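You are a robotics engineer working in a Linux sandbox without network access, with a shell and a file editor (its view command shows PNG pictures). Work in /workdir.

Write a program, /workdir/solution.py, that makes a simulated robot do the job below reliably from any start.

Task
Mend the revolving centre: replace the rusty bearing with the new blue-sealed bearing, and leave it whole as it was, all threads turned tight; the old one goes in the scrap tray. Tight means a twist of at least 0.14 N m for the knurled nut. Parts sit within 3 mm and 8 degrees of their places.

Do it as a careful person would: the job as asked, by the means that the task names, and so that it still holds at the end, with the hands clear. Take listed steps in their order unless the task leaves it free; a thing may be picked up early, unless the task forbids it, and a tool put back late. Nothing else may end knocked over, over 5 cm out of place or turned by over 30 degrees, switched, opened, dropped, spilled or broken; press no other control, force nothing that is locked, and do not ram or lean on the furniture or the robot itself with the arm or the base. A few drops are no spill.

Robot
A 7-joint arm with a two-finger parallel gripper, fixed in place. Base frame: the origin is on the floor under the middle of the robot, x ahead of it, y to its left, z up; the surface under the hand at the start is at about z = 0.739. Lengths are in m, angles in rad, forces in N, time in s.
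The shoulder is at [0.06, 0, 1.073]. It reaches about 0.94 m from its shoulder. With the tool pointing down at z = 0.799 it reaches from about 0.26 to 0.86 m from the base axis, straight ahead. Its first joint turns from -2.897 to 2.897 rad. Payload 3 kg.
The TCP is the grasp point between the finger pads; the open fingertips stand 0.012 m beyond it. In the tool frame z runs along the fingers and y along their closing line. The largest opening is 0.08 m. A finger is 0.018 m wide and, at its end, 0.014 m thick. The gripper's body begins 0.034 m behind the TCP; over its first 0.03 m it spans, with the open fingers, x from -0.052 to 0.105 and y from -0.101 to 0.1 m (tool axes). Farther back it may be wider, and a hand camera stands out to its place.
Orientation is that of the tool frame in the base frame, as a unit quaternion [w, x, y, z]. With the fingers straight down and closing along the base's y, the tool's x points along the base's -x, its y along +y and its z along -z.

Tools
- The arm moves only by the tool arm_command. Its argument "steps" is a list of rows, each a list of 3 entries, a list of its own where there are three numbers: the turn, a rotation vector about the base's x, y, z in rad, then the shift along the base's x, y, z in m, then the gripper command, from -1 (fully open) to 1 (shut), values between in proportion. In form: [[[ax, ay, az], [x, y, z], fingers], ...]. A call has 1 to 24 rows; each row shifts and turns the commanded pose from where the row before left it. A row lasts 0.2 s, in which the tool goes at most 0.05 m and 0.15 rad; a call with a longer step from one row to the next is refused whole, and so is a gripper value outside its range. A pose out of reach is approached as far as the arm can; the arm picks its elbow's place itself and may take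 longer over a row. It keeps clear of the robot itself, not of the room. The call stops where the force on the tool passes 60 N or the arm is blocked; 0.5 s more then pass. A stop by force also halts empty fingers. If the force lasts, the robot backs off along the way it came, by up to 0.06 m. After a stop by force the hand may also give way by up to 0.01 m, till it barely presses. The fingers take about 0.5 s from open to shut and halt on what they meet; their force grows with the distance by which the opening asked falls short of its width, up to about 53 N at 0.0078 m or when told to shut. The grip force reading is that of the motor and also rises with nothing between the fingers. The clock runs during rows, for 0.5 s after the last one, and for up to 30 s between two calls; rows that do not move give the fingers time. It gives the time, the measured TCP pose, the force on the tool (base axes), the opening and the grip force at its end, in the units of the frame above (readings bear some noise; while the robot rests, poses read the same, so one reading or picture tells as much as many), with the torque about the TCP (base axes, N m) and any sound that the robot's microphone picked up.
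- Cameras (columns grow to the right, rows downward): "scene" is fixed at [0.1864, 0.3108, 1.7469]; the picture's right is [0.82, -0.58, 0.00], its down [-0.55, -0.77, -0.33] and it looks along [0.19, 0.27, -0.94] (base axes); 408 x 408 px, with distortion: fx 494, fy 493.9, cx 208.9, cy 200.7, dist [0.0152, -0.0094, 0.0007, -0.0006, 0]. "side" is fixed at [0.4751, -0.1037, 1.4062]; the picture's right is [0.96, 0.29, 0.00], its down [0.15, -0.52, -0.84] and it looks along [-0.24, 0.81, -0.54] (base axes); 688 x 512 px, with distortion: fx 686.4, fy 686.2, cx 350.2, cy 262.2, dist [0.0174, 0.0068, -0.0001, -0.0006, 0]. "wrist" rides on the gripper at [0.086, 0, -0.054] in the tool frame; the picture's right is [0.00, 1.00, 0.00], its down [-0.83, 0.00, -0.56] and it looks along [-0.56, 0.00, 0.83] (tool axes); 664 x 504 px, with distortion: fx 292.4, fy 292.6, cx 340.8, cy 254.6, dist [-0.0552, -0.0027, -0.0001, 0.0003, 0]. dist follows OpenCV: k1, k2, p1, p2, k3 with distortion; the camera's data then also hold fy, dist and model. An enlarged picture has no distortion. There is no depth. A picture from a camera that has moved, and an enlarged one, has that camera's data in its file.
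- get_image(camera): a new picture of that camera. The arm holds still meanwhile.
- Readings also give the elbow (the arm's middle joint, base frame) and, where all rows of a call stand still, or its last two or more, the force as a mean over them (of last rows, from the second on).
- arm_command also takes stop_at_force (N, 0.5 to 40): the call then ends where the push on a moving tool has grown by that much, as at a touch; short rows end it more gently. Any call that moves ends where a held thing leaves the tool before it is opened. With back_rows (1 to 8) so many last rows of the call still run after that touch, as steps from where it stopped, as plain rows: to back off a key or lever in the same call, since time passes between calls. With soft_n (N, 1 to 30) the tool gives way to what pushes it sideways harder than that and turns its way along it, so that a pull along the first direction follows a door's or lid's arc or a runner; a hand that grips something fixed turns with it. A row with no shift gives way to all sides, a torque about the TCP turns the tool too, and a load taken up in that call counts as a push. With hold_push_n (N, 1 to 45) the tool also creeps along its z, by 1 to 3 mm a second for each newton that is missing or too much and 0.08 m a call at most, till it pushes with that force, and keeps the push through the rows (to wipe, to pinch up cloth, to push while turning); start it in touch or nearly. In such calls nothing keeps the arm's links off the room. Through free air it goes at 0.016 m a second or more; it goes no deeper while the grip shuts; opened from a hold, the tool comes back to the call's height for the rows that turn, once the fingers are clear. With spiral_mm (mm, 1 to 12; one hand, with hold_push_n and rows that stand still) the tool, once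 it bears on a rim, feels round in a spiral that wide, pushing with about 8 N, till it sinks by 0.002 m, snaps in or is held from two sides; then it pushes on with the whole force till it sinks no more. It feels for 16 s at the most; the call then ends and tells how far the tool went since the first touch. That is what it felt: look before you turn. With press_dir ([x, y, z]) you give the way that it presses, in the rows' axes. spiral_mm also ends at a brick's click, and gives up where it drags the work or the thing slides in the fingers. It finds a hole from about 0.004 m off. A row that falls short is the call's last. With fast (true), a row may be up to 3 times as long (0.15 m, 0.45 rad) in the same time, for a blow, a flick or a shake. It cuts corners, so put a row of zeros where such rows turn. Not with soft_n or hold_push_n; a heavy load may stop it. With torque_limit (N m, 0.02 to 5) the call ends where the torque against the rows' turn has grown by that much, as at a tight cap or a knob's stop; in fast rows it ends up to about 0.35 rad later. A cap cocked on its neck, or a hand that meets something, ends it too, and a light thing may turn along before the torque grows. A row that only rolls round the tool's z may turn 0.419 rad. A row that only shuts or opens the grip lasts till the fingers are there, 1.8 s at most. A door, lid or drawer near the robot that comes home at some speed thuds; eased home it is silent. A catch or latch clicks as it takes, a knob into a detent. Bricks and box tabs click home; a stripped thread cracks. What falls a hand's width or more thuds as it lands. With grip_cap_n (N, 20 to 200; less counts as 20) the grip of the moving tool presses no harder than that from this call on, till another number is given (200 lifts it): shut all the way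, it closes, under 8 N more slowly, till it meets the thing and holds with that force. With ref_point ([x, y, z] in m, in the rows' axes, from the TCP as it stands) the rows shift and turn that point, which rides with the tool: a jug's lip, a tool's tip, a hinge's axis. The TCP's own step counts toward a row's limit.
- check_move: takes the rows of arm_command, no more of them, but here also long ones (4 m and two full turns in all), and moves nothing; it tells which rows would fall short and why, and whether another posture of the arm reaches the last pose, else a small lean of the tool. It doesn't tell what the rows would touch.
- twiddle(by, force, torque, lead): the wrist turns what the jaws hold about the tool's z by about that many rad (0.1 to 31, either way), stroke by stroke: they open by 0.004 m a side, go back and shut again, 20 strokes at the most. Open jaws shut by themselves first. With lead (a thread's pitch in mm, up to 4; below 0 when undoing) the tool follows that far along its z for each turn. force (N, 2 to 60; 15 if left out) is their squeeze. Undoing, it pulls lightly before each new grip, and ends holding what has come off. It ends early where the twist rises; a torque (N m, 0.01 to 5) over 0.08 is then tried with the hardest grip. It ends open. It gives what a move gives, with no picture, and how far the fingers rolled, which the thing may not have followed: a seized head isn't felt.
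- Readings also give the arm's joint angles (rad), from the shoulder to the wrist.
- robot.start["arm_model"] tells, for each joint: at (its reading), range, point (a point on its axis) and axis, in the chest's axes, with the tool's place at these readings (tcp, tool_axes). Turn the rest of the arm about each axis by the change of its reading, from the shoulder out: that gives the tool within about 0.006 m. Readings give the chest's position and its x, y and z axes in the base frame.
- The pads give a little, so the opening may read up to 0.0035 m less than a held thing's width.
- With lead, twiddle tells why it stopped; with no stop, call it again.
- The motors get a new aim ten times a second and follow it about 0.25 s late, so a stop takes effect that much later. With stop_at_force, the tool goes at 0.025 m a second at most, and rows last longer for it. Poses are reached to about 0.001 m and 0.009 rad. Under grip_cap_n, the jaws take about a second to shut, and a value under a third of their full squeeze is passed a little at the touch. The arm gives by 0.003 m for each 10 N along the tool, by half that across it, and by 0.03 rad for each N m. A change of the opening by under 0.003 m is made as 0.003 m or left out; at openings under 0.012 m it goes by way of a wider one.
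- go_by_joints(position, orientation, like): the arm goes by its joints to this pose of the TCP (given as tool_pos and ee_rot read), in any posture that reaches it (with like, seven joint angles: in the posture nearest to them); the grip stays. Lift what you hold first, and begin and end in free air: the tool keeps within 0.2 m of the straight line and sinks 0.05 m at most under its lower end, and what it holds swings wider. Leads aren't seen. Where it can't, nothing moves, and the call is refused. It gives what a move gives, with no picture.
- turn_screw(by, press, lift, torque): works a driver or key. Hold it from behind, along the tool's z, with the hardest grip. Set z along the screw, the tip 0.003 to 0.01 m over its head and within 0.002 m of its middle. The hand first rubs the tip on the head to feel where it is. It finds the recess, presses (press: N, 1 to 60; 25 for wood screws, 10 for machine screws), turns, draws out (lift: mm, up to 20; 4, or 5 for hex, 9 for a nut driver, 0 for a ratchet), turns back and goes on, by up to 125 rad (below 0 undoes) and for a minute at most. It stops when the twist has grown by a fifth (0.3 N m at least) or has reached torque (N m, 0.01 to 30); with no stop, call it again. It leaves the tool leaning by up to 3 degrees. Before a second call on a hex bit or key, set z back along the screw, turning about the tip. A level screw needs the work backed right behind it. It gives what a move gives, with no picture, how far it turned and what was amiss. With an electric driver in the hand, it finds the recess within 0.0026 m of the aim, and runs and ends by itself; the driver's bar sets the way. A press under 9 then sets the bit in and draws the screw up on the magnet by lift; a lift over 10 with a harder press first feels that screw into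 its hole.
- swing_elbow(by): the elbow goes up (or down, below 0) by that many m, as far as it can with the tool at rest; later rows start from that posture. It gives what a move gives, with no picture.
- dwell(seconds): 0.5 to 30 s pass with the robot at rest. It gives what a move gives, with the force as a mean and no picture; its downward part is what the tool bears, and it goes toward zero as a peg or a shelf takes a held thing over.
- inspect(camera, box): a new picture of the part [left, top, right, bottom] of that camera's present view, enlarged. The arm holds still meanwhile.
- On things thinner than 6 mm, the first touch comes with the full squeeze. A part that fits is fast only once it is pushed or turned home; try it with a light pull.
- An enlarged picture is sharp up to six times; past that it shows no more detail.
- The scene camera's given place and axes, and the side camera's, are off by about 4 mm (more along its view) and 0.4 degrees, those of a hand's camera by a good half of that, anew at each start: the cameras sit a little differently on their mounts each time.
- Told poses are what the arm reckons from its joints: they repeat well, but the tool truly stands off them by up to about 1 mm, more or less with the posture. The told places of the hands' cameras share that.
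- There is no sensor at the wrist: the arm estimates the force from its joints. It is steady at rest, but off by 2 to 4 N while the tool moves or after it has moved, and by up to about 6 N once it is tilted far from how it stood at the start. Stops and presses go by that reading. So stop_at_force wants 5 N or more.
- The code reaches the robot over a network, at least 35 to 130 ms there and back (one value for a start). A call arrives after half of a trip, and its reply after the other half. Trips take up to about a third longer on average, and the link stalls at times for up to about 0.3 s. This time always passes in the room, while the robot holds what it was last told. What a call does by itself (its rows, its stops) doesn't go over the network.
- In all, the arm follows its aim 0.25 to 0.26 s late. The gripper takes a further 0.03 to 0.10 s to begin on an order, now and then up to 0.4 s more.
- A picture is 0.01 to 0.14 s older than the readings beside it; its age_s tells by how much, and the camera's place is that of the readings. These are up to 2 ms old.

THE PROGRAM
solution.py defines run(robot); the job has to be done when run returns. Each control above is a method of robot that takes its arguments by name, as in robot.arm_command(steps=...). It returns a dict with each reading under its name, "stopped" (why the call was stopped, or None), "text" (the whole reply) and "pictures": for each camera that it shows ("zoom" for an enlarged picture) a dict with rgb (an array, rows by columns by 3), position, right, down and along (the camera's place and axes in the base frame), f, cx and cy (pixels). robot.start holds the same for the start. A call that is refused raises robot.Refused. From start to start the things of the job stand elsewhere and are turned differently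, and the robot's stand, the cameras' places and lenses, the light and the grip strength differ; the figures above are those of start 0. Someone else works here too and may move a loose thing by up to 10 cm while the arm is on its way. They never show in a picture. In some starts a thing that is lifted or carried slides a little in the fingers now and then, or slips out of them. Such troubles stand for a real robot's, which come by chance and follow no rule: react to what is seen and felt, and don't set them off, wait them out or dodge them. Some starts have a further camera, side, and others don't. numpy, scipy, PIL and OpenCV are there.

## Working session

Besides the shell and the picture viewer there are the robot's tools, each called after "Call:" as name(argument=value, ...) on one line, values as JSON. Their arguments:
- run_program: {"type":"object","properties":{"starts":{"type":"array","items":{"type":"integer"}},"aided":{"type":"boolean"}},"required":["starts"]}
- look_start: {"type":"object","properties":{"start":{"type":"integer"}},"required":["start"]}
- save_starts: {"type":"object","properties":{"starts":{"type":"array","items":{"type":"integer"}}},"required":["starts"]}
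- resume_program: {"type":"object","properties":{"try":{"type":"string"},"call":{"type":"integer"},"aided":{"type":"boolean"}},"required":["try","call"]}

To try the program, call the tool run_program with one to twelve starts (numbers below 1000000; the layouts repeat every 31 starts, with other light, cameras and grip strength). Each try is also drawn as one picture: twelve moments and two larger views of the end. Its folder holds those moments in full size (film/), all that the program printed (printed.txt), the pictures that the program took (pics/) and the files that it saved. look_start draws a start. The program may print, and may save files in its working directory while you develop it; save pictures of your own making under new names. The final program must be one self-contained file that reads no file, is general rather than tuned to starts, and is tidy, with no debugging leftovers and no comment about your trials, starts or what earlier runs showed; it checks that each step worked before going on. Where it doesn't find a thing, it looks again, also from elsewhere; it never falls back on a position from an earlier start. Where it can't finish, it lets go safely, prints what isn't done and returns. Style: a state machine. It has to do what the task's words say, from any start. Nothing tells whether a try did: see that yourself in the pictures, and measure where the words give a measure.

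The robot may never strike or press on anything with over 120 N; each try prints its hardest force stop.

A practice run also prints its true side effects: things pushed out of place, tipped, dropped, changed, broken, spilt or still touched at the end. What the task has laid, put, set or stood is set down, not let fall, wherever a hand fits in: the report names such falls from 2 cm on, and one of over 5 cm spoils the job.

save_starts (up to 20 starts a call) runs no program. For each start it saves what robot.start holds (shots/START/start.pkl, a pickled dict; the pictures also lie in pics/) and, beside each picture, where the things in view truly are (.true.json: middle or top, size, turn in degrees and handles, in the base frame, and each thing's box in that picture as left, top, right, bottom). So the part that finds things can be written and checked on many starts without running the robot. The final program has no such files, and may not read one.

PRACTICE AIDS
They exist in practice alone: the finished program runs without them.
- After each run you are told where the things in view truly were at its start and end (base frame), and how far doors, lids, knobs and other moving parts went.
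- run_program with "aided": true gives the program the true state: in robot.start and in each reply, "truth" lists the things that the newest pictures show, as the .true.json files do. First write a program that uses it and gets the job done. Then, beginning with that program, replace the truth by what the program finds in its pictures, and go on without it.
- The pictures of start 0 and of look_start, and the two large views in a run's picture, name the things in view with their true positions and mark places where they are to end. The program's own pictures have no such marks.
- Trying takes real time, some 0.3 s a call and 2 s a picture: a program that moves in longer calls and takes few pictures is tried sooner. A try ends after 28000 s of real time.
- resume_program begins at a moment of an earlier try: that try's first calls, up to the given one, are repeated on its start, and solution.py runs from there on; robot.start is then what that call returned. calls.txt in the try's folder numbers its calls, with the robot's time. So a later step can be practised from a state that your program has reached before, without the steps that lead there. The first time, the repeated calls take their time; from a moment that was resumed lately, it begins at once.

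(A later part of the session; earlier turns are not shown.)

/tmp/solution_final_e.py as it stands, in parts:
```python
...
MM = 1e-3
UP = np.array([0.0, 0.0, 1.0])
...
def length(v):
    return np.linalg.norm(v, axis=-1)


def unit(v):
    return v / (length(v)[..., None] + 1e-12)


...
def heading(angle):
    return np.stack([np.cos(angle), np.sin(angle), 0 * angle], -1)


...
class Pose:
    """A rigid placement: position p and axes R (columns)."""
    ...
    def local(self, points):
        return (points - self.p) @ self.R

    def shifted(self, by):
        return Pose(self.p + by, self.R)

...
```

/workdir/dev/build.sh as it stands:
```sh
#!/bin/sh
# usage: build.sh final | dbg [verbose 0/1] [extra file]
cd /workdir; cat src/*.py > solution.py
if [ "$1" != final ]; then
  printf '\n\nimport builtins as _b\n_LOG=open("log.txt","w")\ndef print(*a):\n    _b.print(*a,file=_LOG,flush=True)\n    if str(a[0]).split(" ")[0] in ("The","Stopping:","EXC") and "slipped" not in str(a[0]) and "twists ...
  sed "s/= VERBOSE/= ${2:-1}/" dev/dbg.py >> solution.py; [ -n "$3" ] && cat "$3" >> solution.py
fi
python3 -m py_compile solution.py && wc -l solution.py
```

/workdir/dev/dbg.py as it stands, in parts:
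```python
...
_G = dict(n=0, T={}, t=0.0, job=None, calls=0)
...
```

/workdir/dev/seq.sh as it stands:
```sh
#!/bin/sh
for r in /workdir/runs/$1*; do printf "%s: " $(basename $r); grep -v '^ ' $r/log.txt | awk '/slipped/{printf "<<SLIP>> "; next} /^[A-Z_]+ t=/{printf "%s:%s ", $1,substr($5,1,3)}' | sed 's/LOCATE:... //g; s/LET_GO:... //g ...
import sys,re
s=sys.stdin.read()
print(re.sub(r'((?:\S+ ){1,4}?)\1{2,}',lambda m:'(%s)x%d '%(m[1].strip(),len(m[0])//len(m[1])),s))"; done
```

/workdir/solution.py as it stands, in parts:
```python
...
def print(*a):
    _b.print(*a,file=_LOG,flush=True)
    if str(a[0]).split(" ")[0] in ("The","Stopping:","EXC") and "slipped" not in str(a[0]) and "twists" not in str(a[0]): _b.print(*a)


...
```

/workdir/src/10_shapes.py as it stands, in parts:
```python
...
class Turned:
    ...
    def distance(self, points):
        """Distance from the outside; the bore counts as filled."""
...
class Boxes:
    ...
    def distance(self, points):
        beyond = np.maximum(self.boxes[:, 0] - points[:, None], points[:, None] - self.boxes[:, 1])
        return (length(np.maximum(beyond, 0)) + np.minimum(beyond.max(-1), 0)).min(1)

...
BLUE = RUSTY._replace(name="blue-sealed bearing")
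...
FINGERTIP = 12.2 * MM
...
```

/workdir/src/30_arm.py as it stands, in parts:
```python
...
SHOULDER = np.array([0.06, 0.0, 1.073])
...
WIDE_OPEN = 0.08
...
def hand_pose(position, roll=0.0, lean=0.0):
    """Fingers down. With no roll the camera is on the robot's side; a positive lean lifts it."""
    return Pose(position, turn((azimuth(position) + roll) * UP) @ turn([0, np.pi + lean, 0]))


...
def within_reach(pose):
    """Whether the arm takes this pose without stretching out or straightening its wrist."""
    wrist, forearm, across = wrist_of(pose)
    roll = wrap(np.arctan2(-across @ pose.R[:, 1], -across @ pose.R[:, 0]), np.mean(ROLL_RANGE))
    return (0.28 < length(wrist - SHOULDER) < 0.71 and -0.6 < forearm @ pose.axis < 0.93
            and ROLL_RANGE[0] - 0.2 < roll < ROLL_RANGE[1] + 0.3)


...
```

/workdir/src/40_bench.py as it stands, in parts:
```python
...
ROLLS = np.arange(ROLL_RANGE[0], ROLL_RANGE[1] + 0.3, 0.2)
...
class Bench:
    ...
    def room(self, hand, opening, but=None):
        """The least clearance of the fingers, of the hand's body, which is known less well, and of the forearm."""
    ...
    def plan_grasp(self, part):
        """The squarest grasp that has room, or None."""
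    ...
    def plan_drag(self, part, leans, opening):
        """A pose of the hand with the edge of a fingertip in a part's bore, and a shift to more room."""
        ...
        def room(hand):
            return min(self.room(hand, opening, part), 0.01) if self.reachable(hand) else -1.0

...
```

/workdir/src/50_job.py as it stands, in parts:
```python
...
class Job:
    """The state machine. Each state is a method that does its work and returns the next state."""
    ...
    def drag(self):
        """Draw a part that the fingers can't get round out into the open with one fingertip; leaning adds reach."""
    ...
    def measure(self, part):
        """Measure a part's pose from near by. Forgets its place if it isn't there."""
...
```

```bash
cd /workdir && for s in 577215 1102; do echo == $s; grep -E "^[A-Z].*blue-sealed" runs/060_start$s/log.txt | cut -c1-150; done; awk '/^DRAG/{p=1} /^OFFER_UP/{p=0} p' runs/060_start577215/log.txt | cut -c1-200 | head -80
```

```text
== 577215
LOCATE t=245 c=170 cpu=15 blue-sealed bearing FITTED true [192.9 -34.6   5.5] tilt 0 @245
GRIP t=249 c=173 cpu=15 blue-sealed bearing FITTED true [192.9 -34.6   5.5] tilt 0 @249
SET_DOWN t=259 c=179 cpu=17 blue-sealed bearing FITTED true [192.9 -34.6   5.5] tilt 0 @259
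LET_GO t=269 c=183 cpu=17 blue-sealed bearing FITTED true [ 159.9 -260.6    5.5] tilt 0 @269
LOCATE t=272 c=186 cpu=17 blue-sealed bearing FITTED true [ 159.9 -260.6    5.5] tilt 0 @272
GRIP t=277 c=188 cpu=18 blue-sealed bearing FITTED true [ 159.9 -260.6    5.5] tilt 0 @277
OFFER_UP t=284 c=195 cpu=19 blue-sealed bearing FITTED true [ 158.9 -259.6    5.5] tilt 0 @284
PRESS_HOME t=294 c=200 cpu=20 blue-sealed bearing FITTED true [ -0.1   0.4 102.5] tilt 0 @294
LET_GO t=314 c=214 cpu=20 blue-sealed bearing FITTED true [-0.1  0.4 72.5] tilt 0 @314
LOCATE t=319 c=217 cpu=20 blue-sealed bearing FITTED true [-0.1  0.4 72.5] tilt 0 @319
== 1102
LOCATE t=236 c=166 cpu=21 blue-sealed bearing FITTED true [31.8 67.2  5.6] tilt 0 @236
GRIP t=243 c=170 cpu=22 blue-sealed bearing FITTED true [31.8 67.2  5.6] tilt 0 @243
DRAG t=243 c=170 cpu=24 blue-sealed bearing FITTED true [31.8 67.2  5.6] tilt 0 @243
LOCATE t=261 c=179 cpu=24 blue-sealed bearing FITTED true [76.8 49.2  5.6] tilt 0 @261
GRIP t=263 c=181 cpu=25 blue-sealed bearing FITTED true [76.8 49.2  5.6] tilt 0 @263
DRAG t=263 c=181 cpu=27 blue-sealed bearing FITTED true [76.8 49.2  5.6] tilt 0 @263
LOCATE t=280 c=188 cpu=28 blue-sealed bearing FITTED true [110.8  15.2   5.6] tilt 0 @280
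GRIP t=282 c=190 cpu=28 blue-sealed bearing FITTED true [110.8  15.2   5.6] tilt 0 @282
SET_DOWN t=294 c=198 cpu=29 blue-sealed bearing FITTED true [110.8  15.2   5.6] tilt 0 @294
LET_GO t=304 c=202 cpu=30 blue-sealed bearing FITTED true [ 200.8 -240.8    5.6] tilt 0 @304
LOCATE t=307 c=205 cpu=30 blue-sealed bearing FITTED true [ 201.8 -240.8    5.6] tilt 0 @307
GRIP t=312 c=207 cpu=30 blue-sealed bearing FITTED true [ 201.8 -240.8    5.6] tilt 0 @312
OFFER_UP t=319 c=214 cpu=31 blue-sealed bearing FITTED true [ 201.8 -240.8    5.6] tilt 0 @319
PRESS_HOME t=328 c=218 cpu=32 blue-sealed bearing FITTED true [ -0.2   0.2 101.6] tilt 0 @328
LET_GO t=348 c=232 cpu=32 blue-sealed bearing FITTED true [-0.2  0.2 72.6] tilt 0 @348
LOCATE t=351 c=235 cpu=32 blue-sealed bearing FITTED true [-0.2  0.2 72.6] tilt 0 @351
```

```bash
cd /workdir && cat > dev/push.py <<'EOF'

_TIERS = list(product(((0.22, 0.35), (0.5, 0.6), (0.7, 0.8, 0.9)), (WIDE_OPEN, .024)))
_loc = Job.locate
def _loc2(s):
    if s.part is BLUE and not _G.get('pushed'):
        _G['pushed'] = True
        b = s.bench; p0 = s.measure(BLUE)
        if p0 is None: return _loc(s)
        r = np.random.default_rng(int(b.fixture.p[0] * 1e7)); found = None
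        edge = np.array([9 * MM, WIDE_OPEN / 2 + 7 * MM, -FINGERTIP])
        for _ in range(400):
            d = r.uniform(.03, .1) * heading(np.array(r.uniform(0, 7))); p = p0.p + d
            if length((p - SHOULDER)[:2]) < 0.855 or b.distance((p + .006 * UP)[None], BLUE)[0] < .028 or b.leaflet.local(p)[1] > 0: continue
            if b.distance(np.linspace(p0.p, p, 8)[1:] + .006 * UP, BLUE).min() < .022: continue
            b.places[BLUE] = Pose(p)
            if b.plan_grasp(BLUE) or any(b.plan_drag(BLUE, *t) for t in _TIERS[:2]) or not any(b.plan_drag(BLUE, *t) for t in _TIERS[2:]): continue
            d = d + 0.003 * unit(d)
            for lean, roll, way, side in product((.5, .6, .7, .8), ROLLS, (-1, 1), (-1, 1)):
                h = hand_pose(p0.p + .012 * UP, roll, way * lean) @ Pose(edge * [way, side, 1])
                if all(within_reach(h.shifted(k * d)) for k in (1, 0)) and all(b.room(h.shifted(k * d), WIDE_OPEN, BLUE) > 0 for k in (0, 1, .33, .66)):
                    found = h, d; break
            if found: break
        b.places[BLUE] = p0
        if found:
            b.plan_drag = lambda *a: found
            s.drag(); del b.plan_drag
            print('The bearing was pushed to reach %.3f' % length((b.places[BLUE].p - SHOULDER)[:2]), (b.places[BLUE].p * 1e3).round())
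            b.places[BLUE] = p0
        else:
            print('The harness found no push')
    return _loc(s)
Job.locate = _loc2
EOF
dev/build.sh dbg 1 dev/push.py
```

```text
1622 solution.py
```

Call:
run_program(starts=[577215,1102,26,57,88,119,150,17,48,79,110,2], aided=true)

```text
start 577215: the program ran to its end; ended at 691 s after 457 calls; force stops 0; side effects: none; picture: runs/061_start577215/film.png
truly, at the start (base frame, m): blue-sealed bearing middle [0.348, 0.759, 0.741], turned 49.0 degrees; centre head middle [0.155, 0.794, 0.842], turned -34.0 degrees; scrap top [0.425, 0.657, 0.741], turned -34.0 degrees
truly, at the end (base frame, m): blue-sealed bearing middle [0.155, 0.794, 0.808], turned 32.0 degrees; centre head middle [0.155, 0.794, 0.843], turned -41.0 degrees; rusty bearing middle [0.426, 0.663, 0.747], turned -56.0 degrees; scrap top [0.425, 0.657, 0.741], turned -34.0 degrees; scrap tray middle [0.425, 0.657, 0.752], turned -34.0 degrees
The bearing was pushed to reach 0.869 [401. 799. 735.]
The revolving centre is mended.

start 1102: the program ran to its end; ended at 644 s after 435 calls; force stops 0; side effects: none; picture: runs/061_start1102/film.png
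truly, at the start (base frame, m): blue-sealed bearing middle [0.139, 0.841, 0.739], turned -137.0 degrees; centre head middle [0.107, 0.774, 0.84], turned -32.0 degrees; scrap top [0.383, 0.65, 0.739], turned -32.0 degrees
truly, at the end (base frame, m): blue-sealed bearing middle [0.107, 0.774, 0.806], turned -58.0 degrees; centre head middle [0.107, 0.774, 0.84], turned -33.0 degrees; rusty bearing middle [0.383, 0.655, 0.745], turned -55.0 degrees; scrap top [0.383, 0.65, 0.739], turned -32.0 degrees; scrap tray middle [0.383, 0.65, 0.75], turned -32.0 degrees
The harness found no push
The revolving centre is mended.

start 26: the program ran to its end; ended at 680 s after 431 calls; force stops 0; side effects: none; picture: runs/061_start26/film.png
truly, at the start (base frame, m): blue-sealed bearing middle [0.348, 0.759, 0.741], turned 49.0 degrees; centre head middle [0.155, 0.794, 0.842], turned -34.0 degrees; scrap top [0.425, 0.657, 0.741], turned -34.0 degrees
truly, at the end (base frame, m): blue-sealed bearing middle [0.156, 0.794, 0.808], turned 89.0 degrees; centre head middle [0.155, 0.794, 0.842], turned -34.0 degrees; rusty bearing middle [0.433, 0.663, 0.747], turned -57.0 degrees; scrap top [0.425, 0.657, 0.741], turned -34.0 degrees; scrap tray middle [0.425, 0.657, 0.752], turned -34.0 degrees
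The bearing was pushed to reach 0.865 [412. 790. 735.]
The revolving centre is mended.

start 57: the program ran to its end; ended at 672 s after 461 calls; force stops 0; side effects: none; picture: runs/061_start57/film.png
truly, at the start (base frame, m): blue-sealed bearing middle [0.348, 0.759, 0.741], turned 49.0 degrees; centre head middle [0.155, 0.794, 0.842], turned -34.0 degrees; scrap top [0.425, 0.657, 0.741], turned -34.0 degrees
truly, at the end (base frame, m): blue-sealed bearing middle [0.155, 0.794, 0.808], turned 29.0 degrees; centre head middle [0.155, 0.794, 0.842], turned -11.0 degrees; rusty bearing middle [0.428, 0.661, 0.747], turned -56.0 degrees; scrap top [0.425, 0.657, 0.741], turned -34.0 degrees; scrap tray middle [0.425, 0.657, 0.752], turned -34.0 degrees
The bearing was pushed to reach 0.864 [414. 788. 736.]
The revolving centre is mended.

start 88: the program ran to its end; ended at 731 s after 478 calls; force stops 0; side effects: none; picture: runs/061_start88/film.png
truly, at the start (base frame, m): blue-sealed bearing middle [0.348, 0.759, 0.741], turned 49.0 degrees; centre head middle [0.155, 0.794, 0.842], turned -34.0 degrees; scrap top [0.425, 0.657, 0.741], turned -34.0 degrees
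truly, at the end (base frame, m): blue-sealed bearing middle [0.155, 0.794, 0.808], turned 68.0 degrees; centre head middle [0.155, 0.794, 0.842], turned -9.0 degrees; rusty bearing middle [0.426, 0.661, 0.747], turned -56.0 degrees; scrap top [0.425, 0.657, 0.741], turned -34.0 degrees; scrap tray middle [0.425, 0.657, 0.752], turned -34.0 degrees
The bearing was pushed to reach 0.868 [429. 785. 736.]
The revolving centre is mended.

start 119: the program ran to its end; ended at 757 s after 511 calls; force stops 0; side effects: none; picture: runs/061_start119/film.png
truly, at the start (base frame, m): blue-sealed bearing middle [0.348, 0.759, 0.741], turned 49.0 degrees; centre head middle [0.155, 0.794, 0.842], turned -34.0 degrees; scrap top [0.425, 0.657, 0.741], turned -34.0 degrees
truly, at the end (base frame, m): blue-sealed bearing middle [0.155, 0.794, 0.808], turned 72.0 degrees; centre head middle [0.155, 0.794, 0.842], turned -37.0 degrees; rusty bearing middle [0.427, 0.662, 0.747], turned -57.0 degrees; scrap top [0.425, 0.657, 0.741], turned -34.0 degrees; scrap tray middle [0.425, 0.657, 0.752], turned -34.0 degrees
The bearing was pushed to reach 0.868 [383. 806. 735.]
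The revolving centre is mended.

start 150: the program ran to its end; ended at 636 s after 437 calls; force stops 0; side effects: none; picture: runs/061_start150/film.png
truly, at the start (base frame, m): blue-sealed bearing middle [0.348, 0.759, 0.741], turned 49.0 degrees; centre head middle [0.155, 0.794, 0.842], turned -34.0 degrees; scrap top [0.425, 0.657, 0.741], turned -34.0 degrees
truly, at the end (base frame, m): blue-sealed bearing middle [0.156, 0.794, 0.808], turned 11.0 degrees; centre head middle [0.155, 0.794, 0.842], turned -34.0 degrees; rusty bearing middle [0.427, 0.662, 0.747], turned -56.0 degrees; scrap top [0.425, 0.657, 0.741], turned -34.0 degrees; scrap tray middle [0.425, 0.657, 0.752], turned -34.0 degrees
The bearing was pushed to reach 0.870 [401. 800. 735.]
The revolving centre is mended.

start 17: the program ran to its end; ended at 674 s after 440 calls; force stops 0; side effects: none; picture: runs/061_start17/film.png
truly, at the start (base frame, m): blue-sealed bearing middle [0.139, 0.841, 0.739], turned -137.0 degrees; centre head middle [0.107, 0.774, 0.84], turned -32.0 degrees; scrap top [0.383, 0.65, 0.739], turned -32.0 degrees
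truly, at the end (base frame, m): blue-sealed bearing middle [0.108, 0.774, 0.806], turned -179.0 degrees; centre head middle [0.108, 0.775, 0.84], turned -35.0 degrees; rusty bearing middle [0.386, 0.655, 0.745], turned -55.0 degrees; scrap top [0.383, 0.65, 0.739], turned -32.0 degrees; scrap tray middle [0.383, 0.65, 0.75], turned -32.0 degrees
The harness found no push
The revolving centre is mended.

start 48: the program ran to its end; ended at 652 s after 450 calls; force stops 0; side effects: none; picture: runs/061_start48/film.png
truly, at the start (base frame, m): blue-sealed bearing middle [0.139, 0.841, 0.739], turned -137.0 degrees; centre head middle [0.107, 0.774, 0.84], turned -32.0 degrees; scrap top [0.383, 0.65, 0.739], turned -32.0 degrees; scrap tray middle [0.383, 0.65, 0.75], turned -32.0 degrees
truly, at the end (base frame, m): blue-sealed bearing middle [0.108, 0.774, 0.806], turned -177.0 degrees; centre head middle [0.108, 0.774, 0.84], turned -26.0 degrees; rusty bearing middle [0.39, 0.655, 0.745], turned -55.0 degrees; scrap top [0.383, 0.65, 0.739], turned -32.0 degrees; scrap tray middle [0.383, 0.65, 0.75], turned -32.0 degrees
The harness found no push
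The revolving centre is mended.

start 79: the program ran to its end; ended at 658 s after 425 calls; force stops 0; side effects: none; picture: runs/061_start79/film.png
truly, at the start (base frame, m): blue-sealed bearing middle [0.139, 0.841, 0.739], turned -137.0 degrees; centre head middle [0.107, 0.774, 0.84], turned -32.0 degrees; scrap top [0.383, 0.65, 0.739], turned -32.0 degrees
truly, at the end (base frame, m): blue-sealed bearing middle [0.107, 0.774, 0.806], turned -177.0 degrees; centre head middle [0.107, 0.774, 0.84], turned -35.0 degrees; rusty bearing middle [0.385, 0.651, 0.745], turned -52.0 degrees; scrap top [0.383, 0.65, 0.739], turned -32.0 degrees; scrap tray middle [0.383, 0.65, 0.75], turned -32.0 degrees
The harness found no push
The revolving centre is mended.

start 110: the program ran to its end; ended at 645 s after 424 calls; force stops 0; side effects: none; picture: runs/061_start110/film.png
truly, at the start (base frame, m): blue-sealed bearing middle [0.139, 0.841, 0.739], turned -137.0 degrees; centre head middle [0.107, 0.774, 0.84], turned -32.0 degrees; scrap top [0.383, 0.65, 0.739], turned -32.0 degrees
truly, at the end (base frame, m): blue-sealed bearing middle [0.107, 0.774, 0.806], turned -131.0 degrees; centre head middle [0.107, 0.774, 0.84], turned -32.0 degrees; rusty bearing middle [0.386, 0.649, 0.745], turned -55.0 degrees; scrap top [0.383, 0.65, 0.739], turned -32.0 degrees; scrap tray middle [0.383, 0.65, 0.75], turned -32.0 degrees
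The harness found no push
The revolving centre is mended.

start 2: the program ran to its end; ended at 774 s after 514 calls; force stops 0; side effects: none; picture: runs/061_start2/film.png
truly, at the start (base frame, m): blue-sealed bearing middle [0.499, 0.701, 0.745], turned -61.0 degrees; centre head middle [0.486, 0.581, 0.847], turned -56.0 degrees; scrap top [0.688, 0.356, 0.745], turned -56.0 degrees
truly, at the end (base frame, m): blue-sealed bearing middle [0.486, 0.581, 0.812], turned -62.0 degrees; centre head middle [0.486, 0.581, 0.847], turned -53.0 degrees; rusty bearing middle [0.69, 0.356, 0.751], turned -80.0 degrees; scrap top [0.688, 0.356, 0.745], turned -56.0 degrees; scrap tray middle [0.688, 0.356, 0.757], turned -56.0 degrees
The harness found no push
The revolving centre is mended.
```

```bash
cd /workdir && for s in 577215 26 57 88 119 150 2; do echo == $s; grep -E "^[A-Z].*blue-sealed" runs/061_start$s/log.txt | grep -v "^GRIP" | sed -E 's/ c=[0-9]+ cpu=[0-9]+ blue-sealed bearing FITTED true//; s/tilt.*//; s/ +/ /g; s/\.[0-9]//g' | tr '\n' '|'; echo; done; dev/seq.sh 061 | grep -A3 "start2\b" | cut -c1-900; for s in 577215 26 57 88 119 150; do echo == $s; awk '/^DRAG/{p=1} /^OFFER_UP/{p=0} p' runs/061_start$s/log.txt | grep -E "stopped|reach|blocked|sound|heard" | cut -c1-260; done
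```

```text
== 577215
DRAG t=253 [192 -34 5] |LOCATE t=277 [245 4 5] |SEARCH t=280 [245 4 5] |LOCATE t=285 [245 4 5] |DRAG t=299 [245 4 5] |LOCATE t=315 [200 -10 5] |SET_DOWN t=335 [200 -10 5] |LET_GO t=345 [ 120 -199 5] |LOCATE t=348 [ 119 -199 5] |OFFER_UP t=358 [ 119 -199 5] |PRESS_HOME t=367 [ -0 0 101] |LET_GO t=387 [-0 0 73] |LOCATE t=390 [-0 0 73] |
== 26
DRAG t=248 [192 -34 5] |LOCATE t=296 [253 -4 5] |SEARCH t=305 [253 -4 5] |LOCATE t=309 [253 -4 5] |DRAG t=321 [253 -4 5] |LOCATE t=334 [236 -22 5] |SET_DOWN t=347 [236 -22 5] |LET_GO t=357 [ 200 -239 5] |LOCATE t=360 [ 200 -239 5] |OFFER_UP t=370 [ 200 -239 5] |PRESS_HOME t=381 [ 0 0 101] |LET_GO t=398 [ 0 0 72] |LOCATE t=401 [ 0 0 72] |
== 57
DRAG t=257 [192 -34 4] |LOCATE t=274 [255 -7 4] |SEARCH t=277 [255 -7 4] |LOCATE t=281 [255 -7 4] |DRAG t=295 [255 -7 4] |LOCATE t=311 [290 -43 4] |SET_DOWN t=329 [290 -42 4] |LET_GO t=339 [ 200 -259 5] |LOCATE t=342 [ 200 -259 4] |OFFER_UP t=351 [ 200 -259 4] |PRESS_HOME t=362 [ 0 0 100] |LET_GO t=384 [-0 0 71] |LOCATE t=387 [-0 0 71] |
== 88
DRAG t=264 [192 -34 5] |LOCATE t=286 [272 -8 5] |SEARCH t=295 [272 -8 5] |LOCATE t=300 [272 -8 5] |DRAG t=314 [272 -8 5] |LOCATE t=335 [225 -7 5] |DRAG t=344 [225 -7 5] |LOCATE t=361 [181 -21 5] |SET_DOWN t=377 [181 -21 5] |LET_GO t=387 [ 200 -259 5] |LOCATE t=390 [ 200 -259 5] |OFFER_UP t=402 [ 200 -259 5] |PRESS_HOME t=415 [ 0 -0 102] |LET_GO t=435 [-0 0 72] |LOCATE t=438 [-0 0 72] |
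== 119
DRAG t=235 [193 -34 5] |LOCATE t=264 [228 10 5] |SEARCH t=268 [228 10 5] |LOCATE t=272 [228 10 5] |DRAG t=285 [228 10 5] |LOCATE t=302 [194 -18 5] |SET_DOWN t=316 [193 -19 5] |LET_GO t=326 [ 140 -219 5] |LOCATE t=329 [ 140 -219 5] |OFFER_UP t=342 [ 139 -218 5] |SLIPPED t=347 [ 51 -82 6] |The blue-sealed bearing slipped out of the fingers.|LET_GO t=347 [ 51 -82 6] |LOCATE t=349 [ 52 -84 5] |SEARCH t=352 [ 52 -84 5] |LOCATE t=356 [ 52 -84 5] |OFFER_UP t=377 [ 52 -84 5] |PRESS_HOME t=388 [ 0 0 101] |LET_GO t=404 [ 1 0 72] |LOCATE t=407 [ 1 0 72] |
== 150
DRAG t=249 [192 -34 5] |LOCATE t=265 [176 35 5] |SEARCH t=268 [176 35 5] |LOCATE t=273 [176 35 5] |SET_DOWN t=304 [177 35 5] |LET_GO t=315 [ 200 -260 5] |LOCATE t=318 [ 200 -260 5] |OFFER_UP t=330 [ 200 -260 5] |PRESS_HOME t=340 [ -0 0 101] |LET_GO t=357 [ 0 0 72] |LOCATE t=360 [ 0 0 72] |
== 2
LOCATE t=244 [ 13 120 5] |SET_DOWN t=274 [ 13 120 5] |LET_GO t=284 [-240 120 5] |LOCATE t=287 [-240 120 5] |OFFER_UP t=301 [-240 120 5] |PRESS_HOME t=310 [ 0 0 101] |LET_GO t=326 [ 0 0 72] |LOCATE t=330 [ 0 0 72] |
061_start2: -hea -knu -red -spa -rus G:blu down +blu +spa +red +knu (TIGHTEN:knu)x6 +hea OK
061_start26: -hea -knu -red -spa -rus DRAG:blu S G:blu DRAG:blu G:blu down +blu +spa +red +knu TIGHTEN:knu +hea OK
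061_start48: -hea -knu -red -spa -rus G:blu DRAG:blu G:blu down +blu +spa +red +knu TIGHTEN:knu S +hea OK
061_start57: G:hea pull !! -hea -knu -red -spa -rus DRAG:blu S G:blu DRAG:blu G:blu down +blu +spa +red +knu TIGHTEN:knu +hea OK
== 577215
The bearing was pushed to reach 0.869 [401. 799. 735.]
== 26
The bearing was pushed to reach 0.865 [412. 790. 735.]
== 57
The bearing was pushed to reach 0.864 [414. 788. 736.]
== 88
The bearing was pushed to reach 0.868 [429. 785. 736.]
== 119
The bearing was pushed to reach 0.868 [383. 806. 735.]
== 150
The bearing was pushed to reach 0.870 [401. 800. 735.]
```

```bash
cd /workdir && awk '/^TIGHTEN/{p=1} /head FITTED/{p=0} p' runs/061_start2/log.txt | sed -E 's/lag \[[^]]*\] //; s/ +/ /g; s/j \[ *([-0-9.]+ +){6}/j7 /' | cut -c1-190 | head -150
```

```text
TIGHTEN t=508 c=345 cpu=47 knurled nut FITTED true [ 0.3 0.3 111.2] tilt 0 @508
 . 346 arm_com 1 t509.5 [ -0.4 -0.1 143. ] F [-0.5 0.4 -0.3] Tz 0.11 o33.9 g0 j7 0.1] 
 . 347 arm_com 2 t510.4 [ -0.2 -0.4 120.2] F [-0.2 0.2 0. ] Tz 0.25 o33.9 g0 j7 0.1] 
 . 348 arm_com 1 t511.1 [ -0.1 0.5 119. ] F [-1.1 -0.4 0.5] Tz 0.01 o33.9 g0 j7 0.1] 
 . 349 arm_com 1 t511.9 [ 0.3 -0.3 119.2] F [-0.7 -0.6 -0.1] Tz 0.16 o33.9 g0 j7 0.1] 
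 . 350 twiddle 0 t524.8 [ -0.2 -0.1 119.3] F [-0.9 0.1 1.1] Tz 0.17 o38.9 g0 j7 0.4] fingers rolled: 0.279 | strokes: 2 | stopped: the twist at the wrist rose to the torque asked for
 . 351 arm_com 3 t525.9 [ 0.3 -0.2 119.7] F [ 0. -0.3 0.5] Tz 0.23 o38.9 g0 j7 -0.7] 
 . 352 arm_com 2 t526.8 [ -0.6 0.1 119.5] F [ 0.2 -0.7 0.5] Tz 0.18 o38.9 g0 j7 -0.1] 
 . 353 arm_com 1 t527.8 [ -0.1 -0.1 119.4] F [ 1.9 -0.8 0.5] Tz 0.13 o25.0 g53 j7 -0.1] 
 . 354 arm_com 1 t528.5 [ -0.1 -0.1 119.4] F [ 0.6 -0.9 0.7] Tz 0.41 o25.0 g53 j7 -0.1] 
 . 355 arm_com 1 t529.3 [ 0.1 -0.1 119.3] F [-0.5 0. 0.8] Tz 0.37 o25.0 g53 j7 -0.1] 
 . 356 arm_com 1 t530.0 [ -0. -0.1 119.3] F [-1. -0.7 0.6] Tz 0.25 o24.8 g53 j7 -0.1] 
 . 357 arm_com 1 t530.8 [ -0. -0.1 119.3] F [-1.7 -0.6 1.3] Tz 0.25 o24.8 g53 j7 -0.1] 
 . 358 arm_com 1 t531.5 [ -0. -0.1 119.3] F [-1.8 -0.7 0.8] Tz 0.23 o24.6 g53 j7 -0. ] 
 . 359 arm_com 1 t532.3 [ -0. -0.1 119.3] F [-1.1 -0.8 0.5] Tz 0.21 o24.6 g53 j7 -0. ] 
 . 360 arm_com 1 t533.0 [ -0. -0.1 119.3] F [-1.4 -0.3 0.5] Tz 0.13 o24.6 g53 j7 -0. ] 
 . 361 arm_com 1 t533.8 [ -0. -0.2 119.3] F [-1.1 0. 0.4] Tz -0.01 o24.6 g53 j7 0. ] 
 . 362 arm_com 1 t534.5 [ -0.1 -0.2 119.3] F [-1. -0.1 0.4] Tz 0.08 o24.6 g53 j7 0. ] 
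 . 363 arm_com 1 t535.2 [ -0. -0.2 119.3] F [-0.9 0. 0.5] Tz 0.19 o24.6 g53 j7 0. ] 
 . 364 arm_com 1 t536.0 [ -0.1 -0.1 119.3] F [-0.9 -0.3 0.6] Tz 0.18 o24.6 g52 j7 0. ] 
 . 365 arm_com 1 t536.7 [ -0.1 -0.1 119.3] F [-1. -0.3 0. ] Tz 0.29 o24.6 g53 j7 0.1] 
 . 366 arm_com 1 t537.7 [ -0.1 -0.1 119.3] F [-1.7 -0.6 0.1] Tz 0.09 o37.6 g0 j7 0.1] 
LET_GO t=538 c=366 cpu=47 knurled nut FITTED true [ 0.3 0.3 111.2] tilt 0 @538
 . 367 arm_com 1 t538.6 [ -0.1 -0.1 119.3] F [-1.7 -0.5 0.1] Tz 0.08 o47.7 g0 j7 0.1] 
 . 368 arm_com 2 t539.6 [ 0.1 0. 164.1] F [0. 0.1 0.3] Tz 0.14 o47.7 g0 j7 0.1] 
LOCATE t=540 c=368 cpu=47 knurled nut FITTED true [ 0.3 0.3 111.2] tilt 0 @540
 . 369 arm_com 3 t540.7 [ -0. 0.1 142.4] F [-0.6 -1. 0.9] Tz 0.24 o79.5 g0 j7 0.1] 
 fit v55 match_on_spindle 0.66 mid [ 0.1 0.2 111.2] tilt 0.6 tool [-0. -0.1 37.2] true [ 0.3 0.3 111.2] tilt 0 @541 cpu 0.2
 fit v55 match_on_spindle 0.67 mid [ 0.1 0.1 111.4] tilt 0.0 tool [ 0.1 -0.1 37. ] true [ 0.3 0.3 111.2] tilt 0 @541 cpu 0.1
TIGHTEN t=541 c=370 cpu=47 knurled nut FITTED true [ 0.3 0.3 111.2] tilt 0 @541
 . 371 arm_com 1 t542.0 [ 0.1 0. 142.5] F [-0.5 -0.8 1.4] Tz 0.29 o33.9 g0 j7 0.1] 
 . 372 arm_com 2 t543.0 [ 0.3 0.2 119.5] F [-0.7 -0.5 -0.2] Tz 0.08 o33.9 g0 j7 0.1] 
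 . 373 twiddle 0 t558.8 [ 0.6 0.3 119.4] F [-1.1 0.2 0.7] Tz 0.07 o38.9 g0 j7 1.2] fingers rolled: 1.117 | strokes: 2 | stopped: the twist at the wrist rose to the torque asked for
 . 374 arm_com 5 t560.3 [ 0.5 0.5 119.8] F [-0.4 -0.8 0.7] Tz 0.15 o38.9 g0 j7 -0.6] 
 . 375 arm_com 2 t561.3 [ 0.4 0.3 119.2] F [-0.3 -0.2 -0.5] Tz 0.07 o38.9 g0 j7 -0.1] 
 . 376 arm_com 1 t562.2 [ 0.5 0.4 119.5] F [-1. 0.3 -1.2] Tz -0.02 o25.0 g53 j7 -0.1] 
 . 377 arm_com 1 t563.0 [ 0.5 0.4 119.5] F [-0.7 0.2 -1. ] Tz 0.37 o25.0 g53 j7 -0.1] 
 . 378 arm_com 1 t563.7 [ 0.6 0.3 119.5] F [-1.4 -0.2 -1.2] Tz 0.09 o37.9 g0 j7 -0.1] 
LET_GO t=564 c=378 cpu=47 knurled nut FITTED true [ 0.3 0.3 111.2] tilt 0 @564
 . 379 arm_com 1 t564.6 [ 0.5 0.3 119.4] F [-1.5 -0.2 -1.3] Tz 0.10 o47.8 g0 j7 -0.1] 
 . 380 arm_com 2 t565.7 [ 0.8 0.4 163.8] F [-0.4 -0.6 0.1] Tz 0.14 o47.8 g0 j7 -0.1] 
LOCATE t=566 c=380 cpu=47 knurled nut FITTED true [ 0.3 0.3 111.2] tilt 0 @566
 . 381 arm_com 4 t567.1 [ 0.1 -0.1 142.7] F [-0.3 0.5 0.4] Tz 0.16 o79.8 g0 j7 0.1] 
 fit v56 match_on_spindle 0.68 mid [ -1.1 -1.4 112.9] tilt 0.5 tool [ 1.5 0. 35.8] true [ 0.3 0.3 111.2] tilt 0 @567 cpu 0.2
 fit v56 match_on_spindle 0.68 mid [ -0. 0.1 111.4] tilt 0.0 tool [-0.4 -0. 37.3] true [ 0.3 0.3 111.2] tilt 0 @567 cpu 0.1
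TIGHTEN t=567 c=382 cpu=48 knurled nut FITTED true [ 0.3 0.3 111.2] tilt 0 @567
 . 383 arm_com 1 t568.4 [ 0.1 -0.1 142.7] F [-0.2 0.5 0.4] Tz 0.14 o33.9 g0 j7 0.1] 
 . 384 arm_com 2 t569.4 [ 0.2 0. 119.8] F [-0.3 -0.7 0.2] Tz 0.13 o33.9 g0 j7 0.1] 
 . 385 twiddle 0 t586.6 [ 0.6 0.2 119.8] F [-0.9 0.2 0.1] Tz 0.07 o38.9 g0 j7 1.2] fingers rolled: 1.117 | strokes: 2 | stopped: the twist at the wrist rose to the torque asked for
 . 386 arm_com 5 t588.2 [ 0.7 0.5 119.9] F [-0.8 -0.6 0.2] Tz 0.11 o38.9 g0 j7 -0.6] 
 . 387 arm_com 2 t589.1 [ -0.1 0.5 119.6] F [-0.6 0.3 0.3] Tz 0.22 o38.9 g0 j7 -0.1] 
 . 388 arm_com 1 t590.1 [ 0.5 0.5 119.9] F [-1.9 0.9 0.8] Tz 0.23 o25.0 g53 j7 -0.1] 
 . 389 arm_com 1 t590.8 [ 0.5 0.5 119.9] F [-1.1 0.3 0.3] Tz 0.46 o25.0 g53 j7 -0.1] 
 . 390 arm_com 1 t591.6 [ 0.4 0.5 119.9] F [-0.7 -0.1 -0.3] Tz 0.49 o25.0 g53 j7 -0.1] 
 . 391 arm_com 1 t592.4 [ 0.4 0.4 119.9] F [-0.7 -0.3 0.2] Tz 0.39 o24.8 g53 j7 -0. ] 
 . 392 arm_com 1 t593.1 [ 0.4 0.4 119.9] F [-0.6 0. -0.1] Tz 0.38 o24.6 g53 j7 -0. ] 
 . 393 arm_com 1 t593.9 [ 0.4 0.4 119.9] F [-0.3 -0.4 0. ] Tz 0.31 o24.6 g53 j7 -0. ] 
 . 394 arm_com 1 t594.6 [ 0.4 0.4 119.9] F [-0.4 -0.2 0. ] Tz 0.31 o24.6 g53 j7 -0. ] 
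 . 395 arm_com 1 t595.4 [ 0.5 0.4 119.9] F [-0.8 0.1 -0.4] Tz 0.28 o24.8 g54 j7 0. ] 
 . 396 arm_com 1 t596.1 [ 0.4 0.4 119.9] F [-0.5 0.5 0.2] Tz 0.29 o24.6 g53 j7 0. ] 
 . 397 arm_com 1 t596.9 [ 0.4 0.4 120. ] F [-0.3 0.2 0. ] Tz 0.27 o24.6 g53 j7 0. ] 
 . 398 arm_com 1 t597.6 [ 0.4 0.4 120. ] F [-0.6 0.4 -0.4] Tz 0.17 o24.6 g53 j7 0. ] 
 . 399 arm_com 1 t598.3 [ 0.4 0.3 120. ] F [-0.1 -0.1 -0.3] Tz 0.20 o24.6 g53 j7 0.1] 
 . 400 arm_com 1 t599.1 [ 0.4 0.3 120. ] F [ 0.3 -0.1 -0.4] Tz 0.23 o24.6 g53 j7 0.1] 
 . 401 arm_com 1 t600.3 [ 0.4 0.3 120. ] F [ 0.4 -0.4 -0.8] Tz 0.03 o37.6 g0 j7 0.1] 
LET_GO t=600 c=401 cpu=48 knurled nut FITTED true [ 0.3 0.3 111.2] tilt 0 @600
 . 402 arm_com 1 t601.0 [ 0.4 0.3 120. ] F [ 0.4 -0.3 -0.9] Tz 0.03 o47.7 g0 j7 0.1] 
 . 403 arm_com 2 t602.0 [ 0.3 0.2 163.9] F [-1.3 -0.3 0.6] Tz 0.18 o47.7 g0 j7 0.1] 
LOCATE t=602 c=403 cpu=48 knurled nut FITTED true [ 0.3 0.3 111.2] tilt 0 @602
 . 404 arm_com 3 t603.1 [ -0.1 0.3 142.2] F [-1.2 -0.9 0. ] Tz 0.18 o79.5 g0 j7 0.1] 
 fit v57 match_on_spindle 0.66 mid [ -0.7 -1.1 112.8] tilt 1.1 tool [ 1.5 -0.3 35.6] true [ 0.3 0.3 111.2] tilt 0 @603 cpu 0.2
 fit v57 match_on_spindle 0.66 mid [ 0.1 0.1 111.6] tilt 0.0 tool [-0. -0.3 36.8] true [ 0.3 0.3 111.2] tilt 0 @603 cpu 0.1
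TIGHTEN t=603 c=405 cpu=48 knurled nut FITTED true [ 0.3 0.3 111.2] tilt 0 @603
 . 406 arm_com 1 t604.6 [ -0.1 0.3 142.4] F [-1.3 -0.7 0. ] Tz 0.19 o33.6 g0 j7 0.1] 
 . 407 arm_com 2 t605.6 [ -0. 0.2 118.8] F [-0.7 0. 0.6] Tz 0.09 o33.6 g0 j7 0.1] 
 . 408 twiddle 0 t623.1 [ -0.1 0.4 118.7] F [-0.6 -0.1 0.6] Tz 0.11 o38.9 g0 j7 1.2] fingers rolled: 1.117 | strokes: 2 | stopped: the twist at the wrist rose to the torque asked for
 . 409 arm_com 5 t624.7 [ -0.3 1. 119.1] F [-1.1 1.1 0.5] Tz 0.17 o38.9 g0 j7 -0.6] 
 . 410 arm_com 2 t625.6 [ 0.9 -0.2 119.1] F [-0.9 0.5 0.3] Tz 0.00 o38.9 g0 j7 -0.1] 
 . 411 arm_com 1 t626.6 [ 0.5 0.2 119.3] F [-1. 0.2 0.2] Tz 0.00 o25.0 g53 j7 -0.1] 
 . 412 arm_com 1 t627.3 [ 0.5 0.2 119.3] F [-0.4 0. 0.3] Tz 0.28 o25.0 g53 j7 -0.1] 
 . 413 arm_com 1 t628.1 [ 0.5 0.3 119.3] F [-0.2 0. 0. ] Tz 0.24 o25.0 g53 j7 -0.1] 
 . 414 arm_com 1 t628.8 [ 0.6 0.3 119.3] F [ 0.3 -0.1 0.7] Tz 0.20 o24.8 g53 j7 -0. ] 
 . 415 arm_com 1 t629.5 [ 0.5 0.3 119.3] F [0.3 0.3 1.2] Tz 0.24 o24.8 g53 j7 -0. ] 
 . 416 arm_com 1 t630.3 [ 0.5 0.3 119.3] F [0.3 0.3 1.1] Tz 0.30 o24.6 g53 j7 -0. ] 
 . 417 arm_com 1 t631.2 [ 0.5 0.3 119.3] F [-0.2 0.7 1.2] Tz 0.14 o37.8 g0 j7 -0. ] 
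LET_GO t=631 c=417 cpu=48 knurled nut FITTED true [ 0.3 0.3 111.2] tilt 0 @631
 . 418 arm_com 1 t632.2 [ 0.5 0.3 119.3] F [-0.2 0.7 1.1] Tz 0.13 o47.7 g0 j7 -0. ] 
 . 419 arm_com 2 t633.3 [ 0.5 0.4 163.4] F [-0.4 -1. 0.2] Tz 0.14 o47.7 g0 j7 -0. ] 
LOCATE t=633 c=419 cpu=48 knurled nut FITTED true [ 0.3 0.3 111.2] tilt 0 @633
 . 420 arm_com 3 t634.4 [ 0.3 0.4 142.6] F [0. 0. 0.9] Tz 0.18 o79.7 g0 j7 0.1] 
 fit v58 match_on_spindle 0.68 mid [ -0.8 -1.2 112.8] tilt 0.9 tool [ 1.7 -0.1 36. ] true [ 0.3 0.3 111.2] tilt 0 @634 cpu 0.2
 fit v58 match_on_spindle 0.66 mid [ 0.1 0. 111.5] tilt 0.0 tool [ 0.2 0. 37.3] true [ 0.3 0.3 111.2] tilt 0 @634 cpu 0.1
TIGHTEN t=634 c=421 cpu=48 knurled nut FITTED true [ 0.3 0.3 111.2] tilt 0 @634
 . 422 arm_com 1 t635.8 [ 0.4 0.4 142.8] F [ 0.1 -0.1 0.8] Tz 0.18 o33.8 g0 j7 0.1] 
 . 423 arm_com 2 t636.7 [ 0.4 -0.2 119.5] F [-0.8 0.2 0.4] Tz 0.14 o33.8 g0 j7 0.1] 
 . 424 twiddle 0 t652.5 [ 0.8 0.2 119.4] F [-0.9 -0.3 0.6] Tz 0.05 o38.9 g0 j7 1.2] fingers rolled: 1.117 | strokes: 2 | stopped: the twist at the wrist rose to the torque asked for
 . 425 arm_com 5 t654.1 [ 1. 0.7 119.7] F [ 0.6 0.1 -0.1] Tz 0.12 o38.9 g0 j7 -0.6] 
 . 426 arm_com 2 t655.0 [ 0.8 0.6 119.7] F [-0.5 -0.8 -1.2] Tz 0.29 o38.9 g0 j7 -0.1] 
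 . 427 arm_com 1 t656.0 [ 0.6 0.9 119.6] F [-1.9 -0.5 -0.9] Tz 0.15 o25.0 g53 j7 -0.1] 
 . 428 arm_com 1 t656.7 [ 0.6 0.9 119.6] F [-0.9 -0.7 -0.8] Tz 0.34 o25.0 g52 j7 -0.1] 
 . 429 arm_com 1 t657.5 [ 0.5 0.9 119.6] F [-0.4 -0.3 -0.8] Tz 0.42 o25.0 g53 j7 -0.1] 
 . 430 arm_com 1 t658.4 [ 0.6 0.9 119.6] F [-0.1 -0.2 -0.2] Tz 0.36 o24.8 g53 j7 -0. ] 
 . 431 arm_com 1 t659.3 [ 0.6 0.9 119.6] F [ 0.7 -0.7 -0.3] Tz 0.31 o24.6 g53 j7 -0. ] 
 . 432 arm_com 1 t660.0 [ 0.6 0.9 119.6] F [-0.5 -0.5 -0.1] Tz 0.28 o24.6 g53 j7 -0. ] 
 . 433 arm_com 1 t660.7 [ 0.6 0.9 119.6] F [ 0. -0.4 -0.1] Tz 0.26 o24.6 g53 j7 0. ] 
 . 434 arm_com 1 t661.5 [ 0.6 0.9 119.6] F [-0.2 0.2 0.2] Tz 0.20 o24.6 g54 j7 0. ] 
 . 435 arm_com 1 t662.2 [ 0.6 0.9 119.6] F [0. 0.3 0.3] Tz 0.12 o24.6 g53 j7 0. ] 
 . 436 arm_com 1 t663.0 [ 0.6 0.9 119.6] F [-0.4 0.8 0.6] Tz 0.00 o24.6 g53 j7 0. ] 
 . 437 arm_com 1 t663.7 [ 0.6 0.9 119.6] F [-0.3 0.5 0.6] Tz 0.11 o24.6 g52 j7 0.1] 
 . 438 arm_com 1 t664.5 [ 0.6 0.8 119.6] F [-0.3 0.2 0.2] Tz 0.06 o24.6 g53 j7 0.1] 
 . 439 arm_com 1 t665.3 [ 0.6 0.8 119.6] F [-0.2 0.1 0.5] Tz 0.19 o24.6 g53 j7 0.1] 
 . 440 arm_com 1 t666.2 [ 0.6 0.9 119.6] F [-0.2 -0.3 0.9] Tz 0.04 o37.6 g0 j7 0.1] 
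LET_GO t=666 c=440 cpu=48 knurled nut FITTED true [ 0.3 0.3 111.2] tilt 0 @666
 . 441 arm_com 1 t667.0 [ 0.6 0.9 119.7] F [-0.2 -0.2 1. ] Tz 0.05 o47.7 g0 j7 0.1] 
 . 442 arm_com 2 t667.9 [ 0.6 0. 163.6] F [-1. -1. 1.] Tz 0.08 o47.7 g0 j7 0.1] 
LOCATE t=668 c=442 cpu=48 knurled nut FITTED true [ 0.3 0.3 111.2] tilt 0 @668
 . 443 arm_com 3 t669.1 [ 0.3 0.2 142.2] F [-1.6 0.4 1. ] Tz 0.16 o79.5 g0 j7 0.1] 
 fit v59 match_on_spindle 0.69 mid [ -0.7 -1. 112.6] tilt 0.9 tool [ 1.5 0. 35.9] true [ 0.3 0.3 111.2] tilt 0 @669 cpu 0.2
 fit v59 match_on_spindle 0.69 mid [ 0.1 0. 111.5] tilt 0.0 tool [ 0.1 0.1 37. ] true [ 0.3 0.3 111.2] tilt 0 @669 cpu 0.1
TIGHTEN t=669 c=444 cpu=49 knurled nut FITTED true [ 0.3 0.3 111.2] tilt 0 @669
 . 445 arm_com 1 t670.4 [ 0.2 0.2 142.3] F [-1.6 0.3 0.8] Tz 0.15 o33.8 g0 j7 0.1] 
 . 446 arm_com 2 t671.4 [ 0.1 0. 119.7] F [-0.6 -0.2 -0.6] Tz 0.10 o33.8 g0 j7 0.1] 
 . 447 twiddle 0 t688.4 [ 0.2 0.5 119.7] F [-1. 1.2 1.1] Tz 0.11 o38.9 g0 j7 1.2] fingers rolled: 1.117 | strokes: 2 | stopped: the twist at the wrist rose to the torque asked for
 . 448 arm_com 6 t690.1 [ 1. 0.9 119.9] F [-0.7 -0.7 0.5] Tz 0.22 o38.9 g0 j7 -0.6] 
 . 449 arm_com 2 t691.2 [ 0.5 0.5 120.4] F [-0.1 -0.1 0.5] Tz 0.06 o38.9 g0 j7 -0.1] 
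 . 450 arm_com 1 t692.1 [ 0.6 0.4 120.3] F [ 0. -0.3 0.6] Tz 0.08 o25.0 g53 j7 -0.1] 
 . 451 arm_com 1 t692.9 [ 0.6 0.4 120.3] F [ 0.4 -0.3 0.6] Tz 0.26 o25.0 g53 j7 -0.1] 
 . 452 arm_com 1 t693.6 [ 0.6 0.4 120.3] F [-0.2 0.1 0.2] Tz 0.45 o25.0 g53 j7 -0.1] 
 . 453 arm_com 1 t694.6 [ 0.6 0.4 120.3] F [-0.5 -0.4 0.5] Tz 0.12 o37.9 g0 j7 -0. ] 
LET_GO t=695 c=453 cpu=49 knurled nut FITTED true [ 0.3 0.3 111.2] tilt 0 @695
 . 454 arm_com 1 t695.5 [ 0.6 0.4 120.3] F [-0.4 -0.3 0.7] Tz 0.13 o47.8 g0 j7 -0. ] 
 . 455 arm_com 2 t697.2 [ 0.8 -0.7 163.4] F [-0.2 -0.1 1.2] Tz 0.04 o47.8 g0 j7 -0.1] 
LOCATE t=697 c=455 cpu=49 knurled nut FITTED true [ 0.3 0.3 111.2] tilt 0 @697
 . 456 arm_com 4 t698.6 [ 0.4 -0.3 142. ] F [ 0.7 0.5 -0.1] Tz 0.00 o79.8 g0 j7 0.1] 
 fit v60 match_on_spindle 0.68 mid [ -1.3 -1.6 113.1] tilt 0.2 tool [ 1.7 0.3 34.9] true [ 0.3 0.3 111.2] tilt 0 @699 cpu 0.2
 fit v60 match_on_spindle 0.66 mid [ -0. 0.1 111.3] tilt 0.0 tool [-0.5 0.3 36.7] true [ 0.3 0.3 111.2] tilt 0 @699 cpu 0.1
TIGHTEN t=699 c=457 cpu=49 knurled nut FITTED true [ 0.3 0.3 111.2] tilt 0 @699
 . 458 arm_com 1 t699.9 [ 0.4 -0.3 142.2] F [ 0.7 0.5 -0.1] Tz -0.01 o34.2 g0 j7 0.1] 
 . 459 arm_com 2 t700.8 [ 0.1 -0.6 118.6] F [-0.2 -0.1 1.5] Tz 0.11 o34.2 g0 j7 0.1] 
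 . 460 arm_com 1 t701.6 [ 0.2 -0.7 119.8] F [-0.1 0.5 1.5] Tz -0.02 o34.2 g0 j7 0.1] 
 . 461 arm_com 1 t702.3 [ 0.7 0.6 119.8] F [-0.3 0.7 1.1] Tz 0.02 o34.2 g0 j7 0.1] 
 . 462 arm_com 1 t703.1 [ -0.1 -0.6 118.6] F [ 0.9 0.6 -0.5] Tz 0.19 o34.2 g0 j7 0.1] 
 . 463 arm_com 1 t703.8 [ -0.4 -0.4 120. ] F [-0.2 0.4 -0.2] Tz 0.24 o34.2 g0 j7 0.1] 
 . 464 twiddle 0 t716.7 [ -0.5 -0.2 119.8] F [-0.5 0. -0.2] Tz 0.14 o38.9 g0 j7 0.5] fingers rolled: 0.279 | strokes: 2 | stopped: the twist at the wrist rose to the torque asked for
 . 465 arm_com 3 t717.9 [ -0.2 -0.1 120.2] F [-0.9 0.5 -0.2] Tz 0.09 o38.9 g0 j7 -0.6] 
 . 466 arm_com 2 t718.9 [ -0.6 -0.2 120.2] F [ 0.2 0.8 -0.5] Tz 0.13 o38.9 g0 j7 -0.1] 
 . 467 arm_com 1 t719.8 [ -0.1 -0.4 120.2] F [1.2 0.4 0.2] Tz 0.12 o25.0 g53 j7 -0.1] 
 . 468 arm_com 1 t720.5 [ -0.1 -0.4 120.2] F [ 3.2 -0.2 0.2] Tz 0.35 o25.0 g53 j7 -0.1] 
 . 469 arm_com 1 t721.3 [ -0.2 -0.5 120.2] F [ 3.5 -0.4 0.1] Tz 0.35 o24.8 g53 j7 -0.1] 
 . 470 arm_com 1 t722.0 [ -0.1 -0.5 120.2] F [1.3 0.3 0.6] Tz 0.32 o24.8 g53 j7 -0. ] 
```

```bash
cd /workdir && for d in runs/04[0-267]_* runs/05[0-7]_* runs/06[01]_*; do echo "$(grep -c twiddle $d/calls.txt) $d"; done | sort -n > /tmp/tw.txt; cut -d' ' -f1 /tmp/tw.txt | uniq -c; tail -8 /tmp/tw.txt
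```

```text
      3 0
    153 2
      8 3
      3 4
      2 6
      1 7
3 runs/053_start810852
3 runs/054_start162439
4 runs/051_start1110
4 runs/052_start1117
4 runs/055_start1128
6 runs/052_start1118
6 runs/053_start635853
7 runs/061_start2
```

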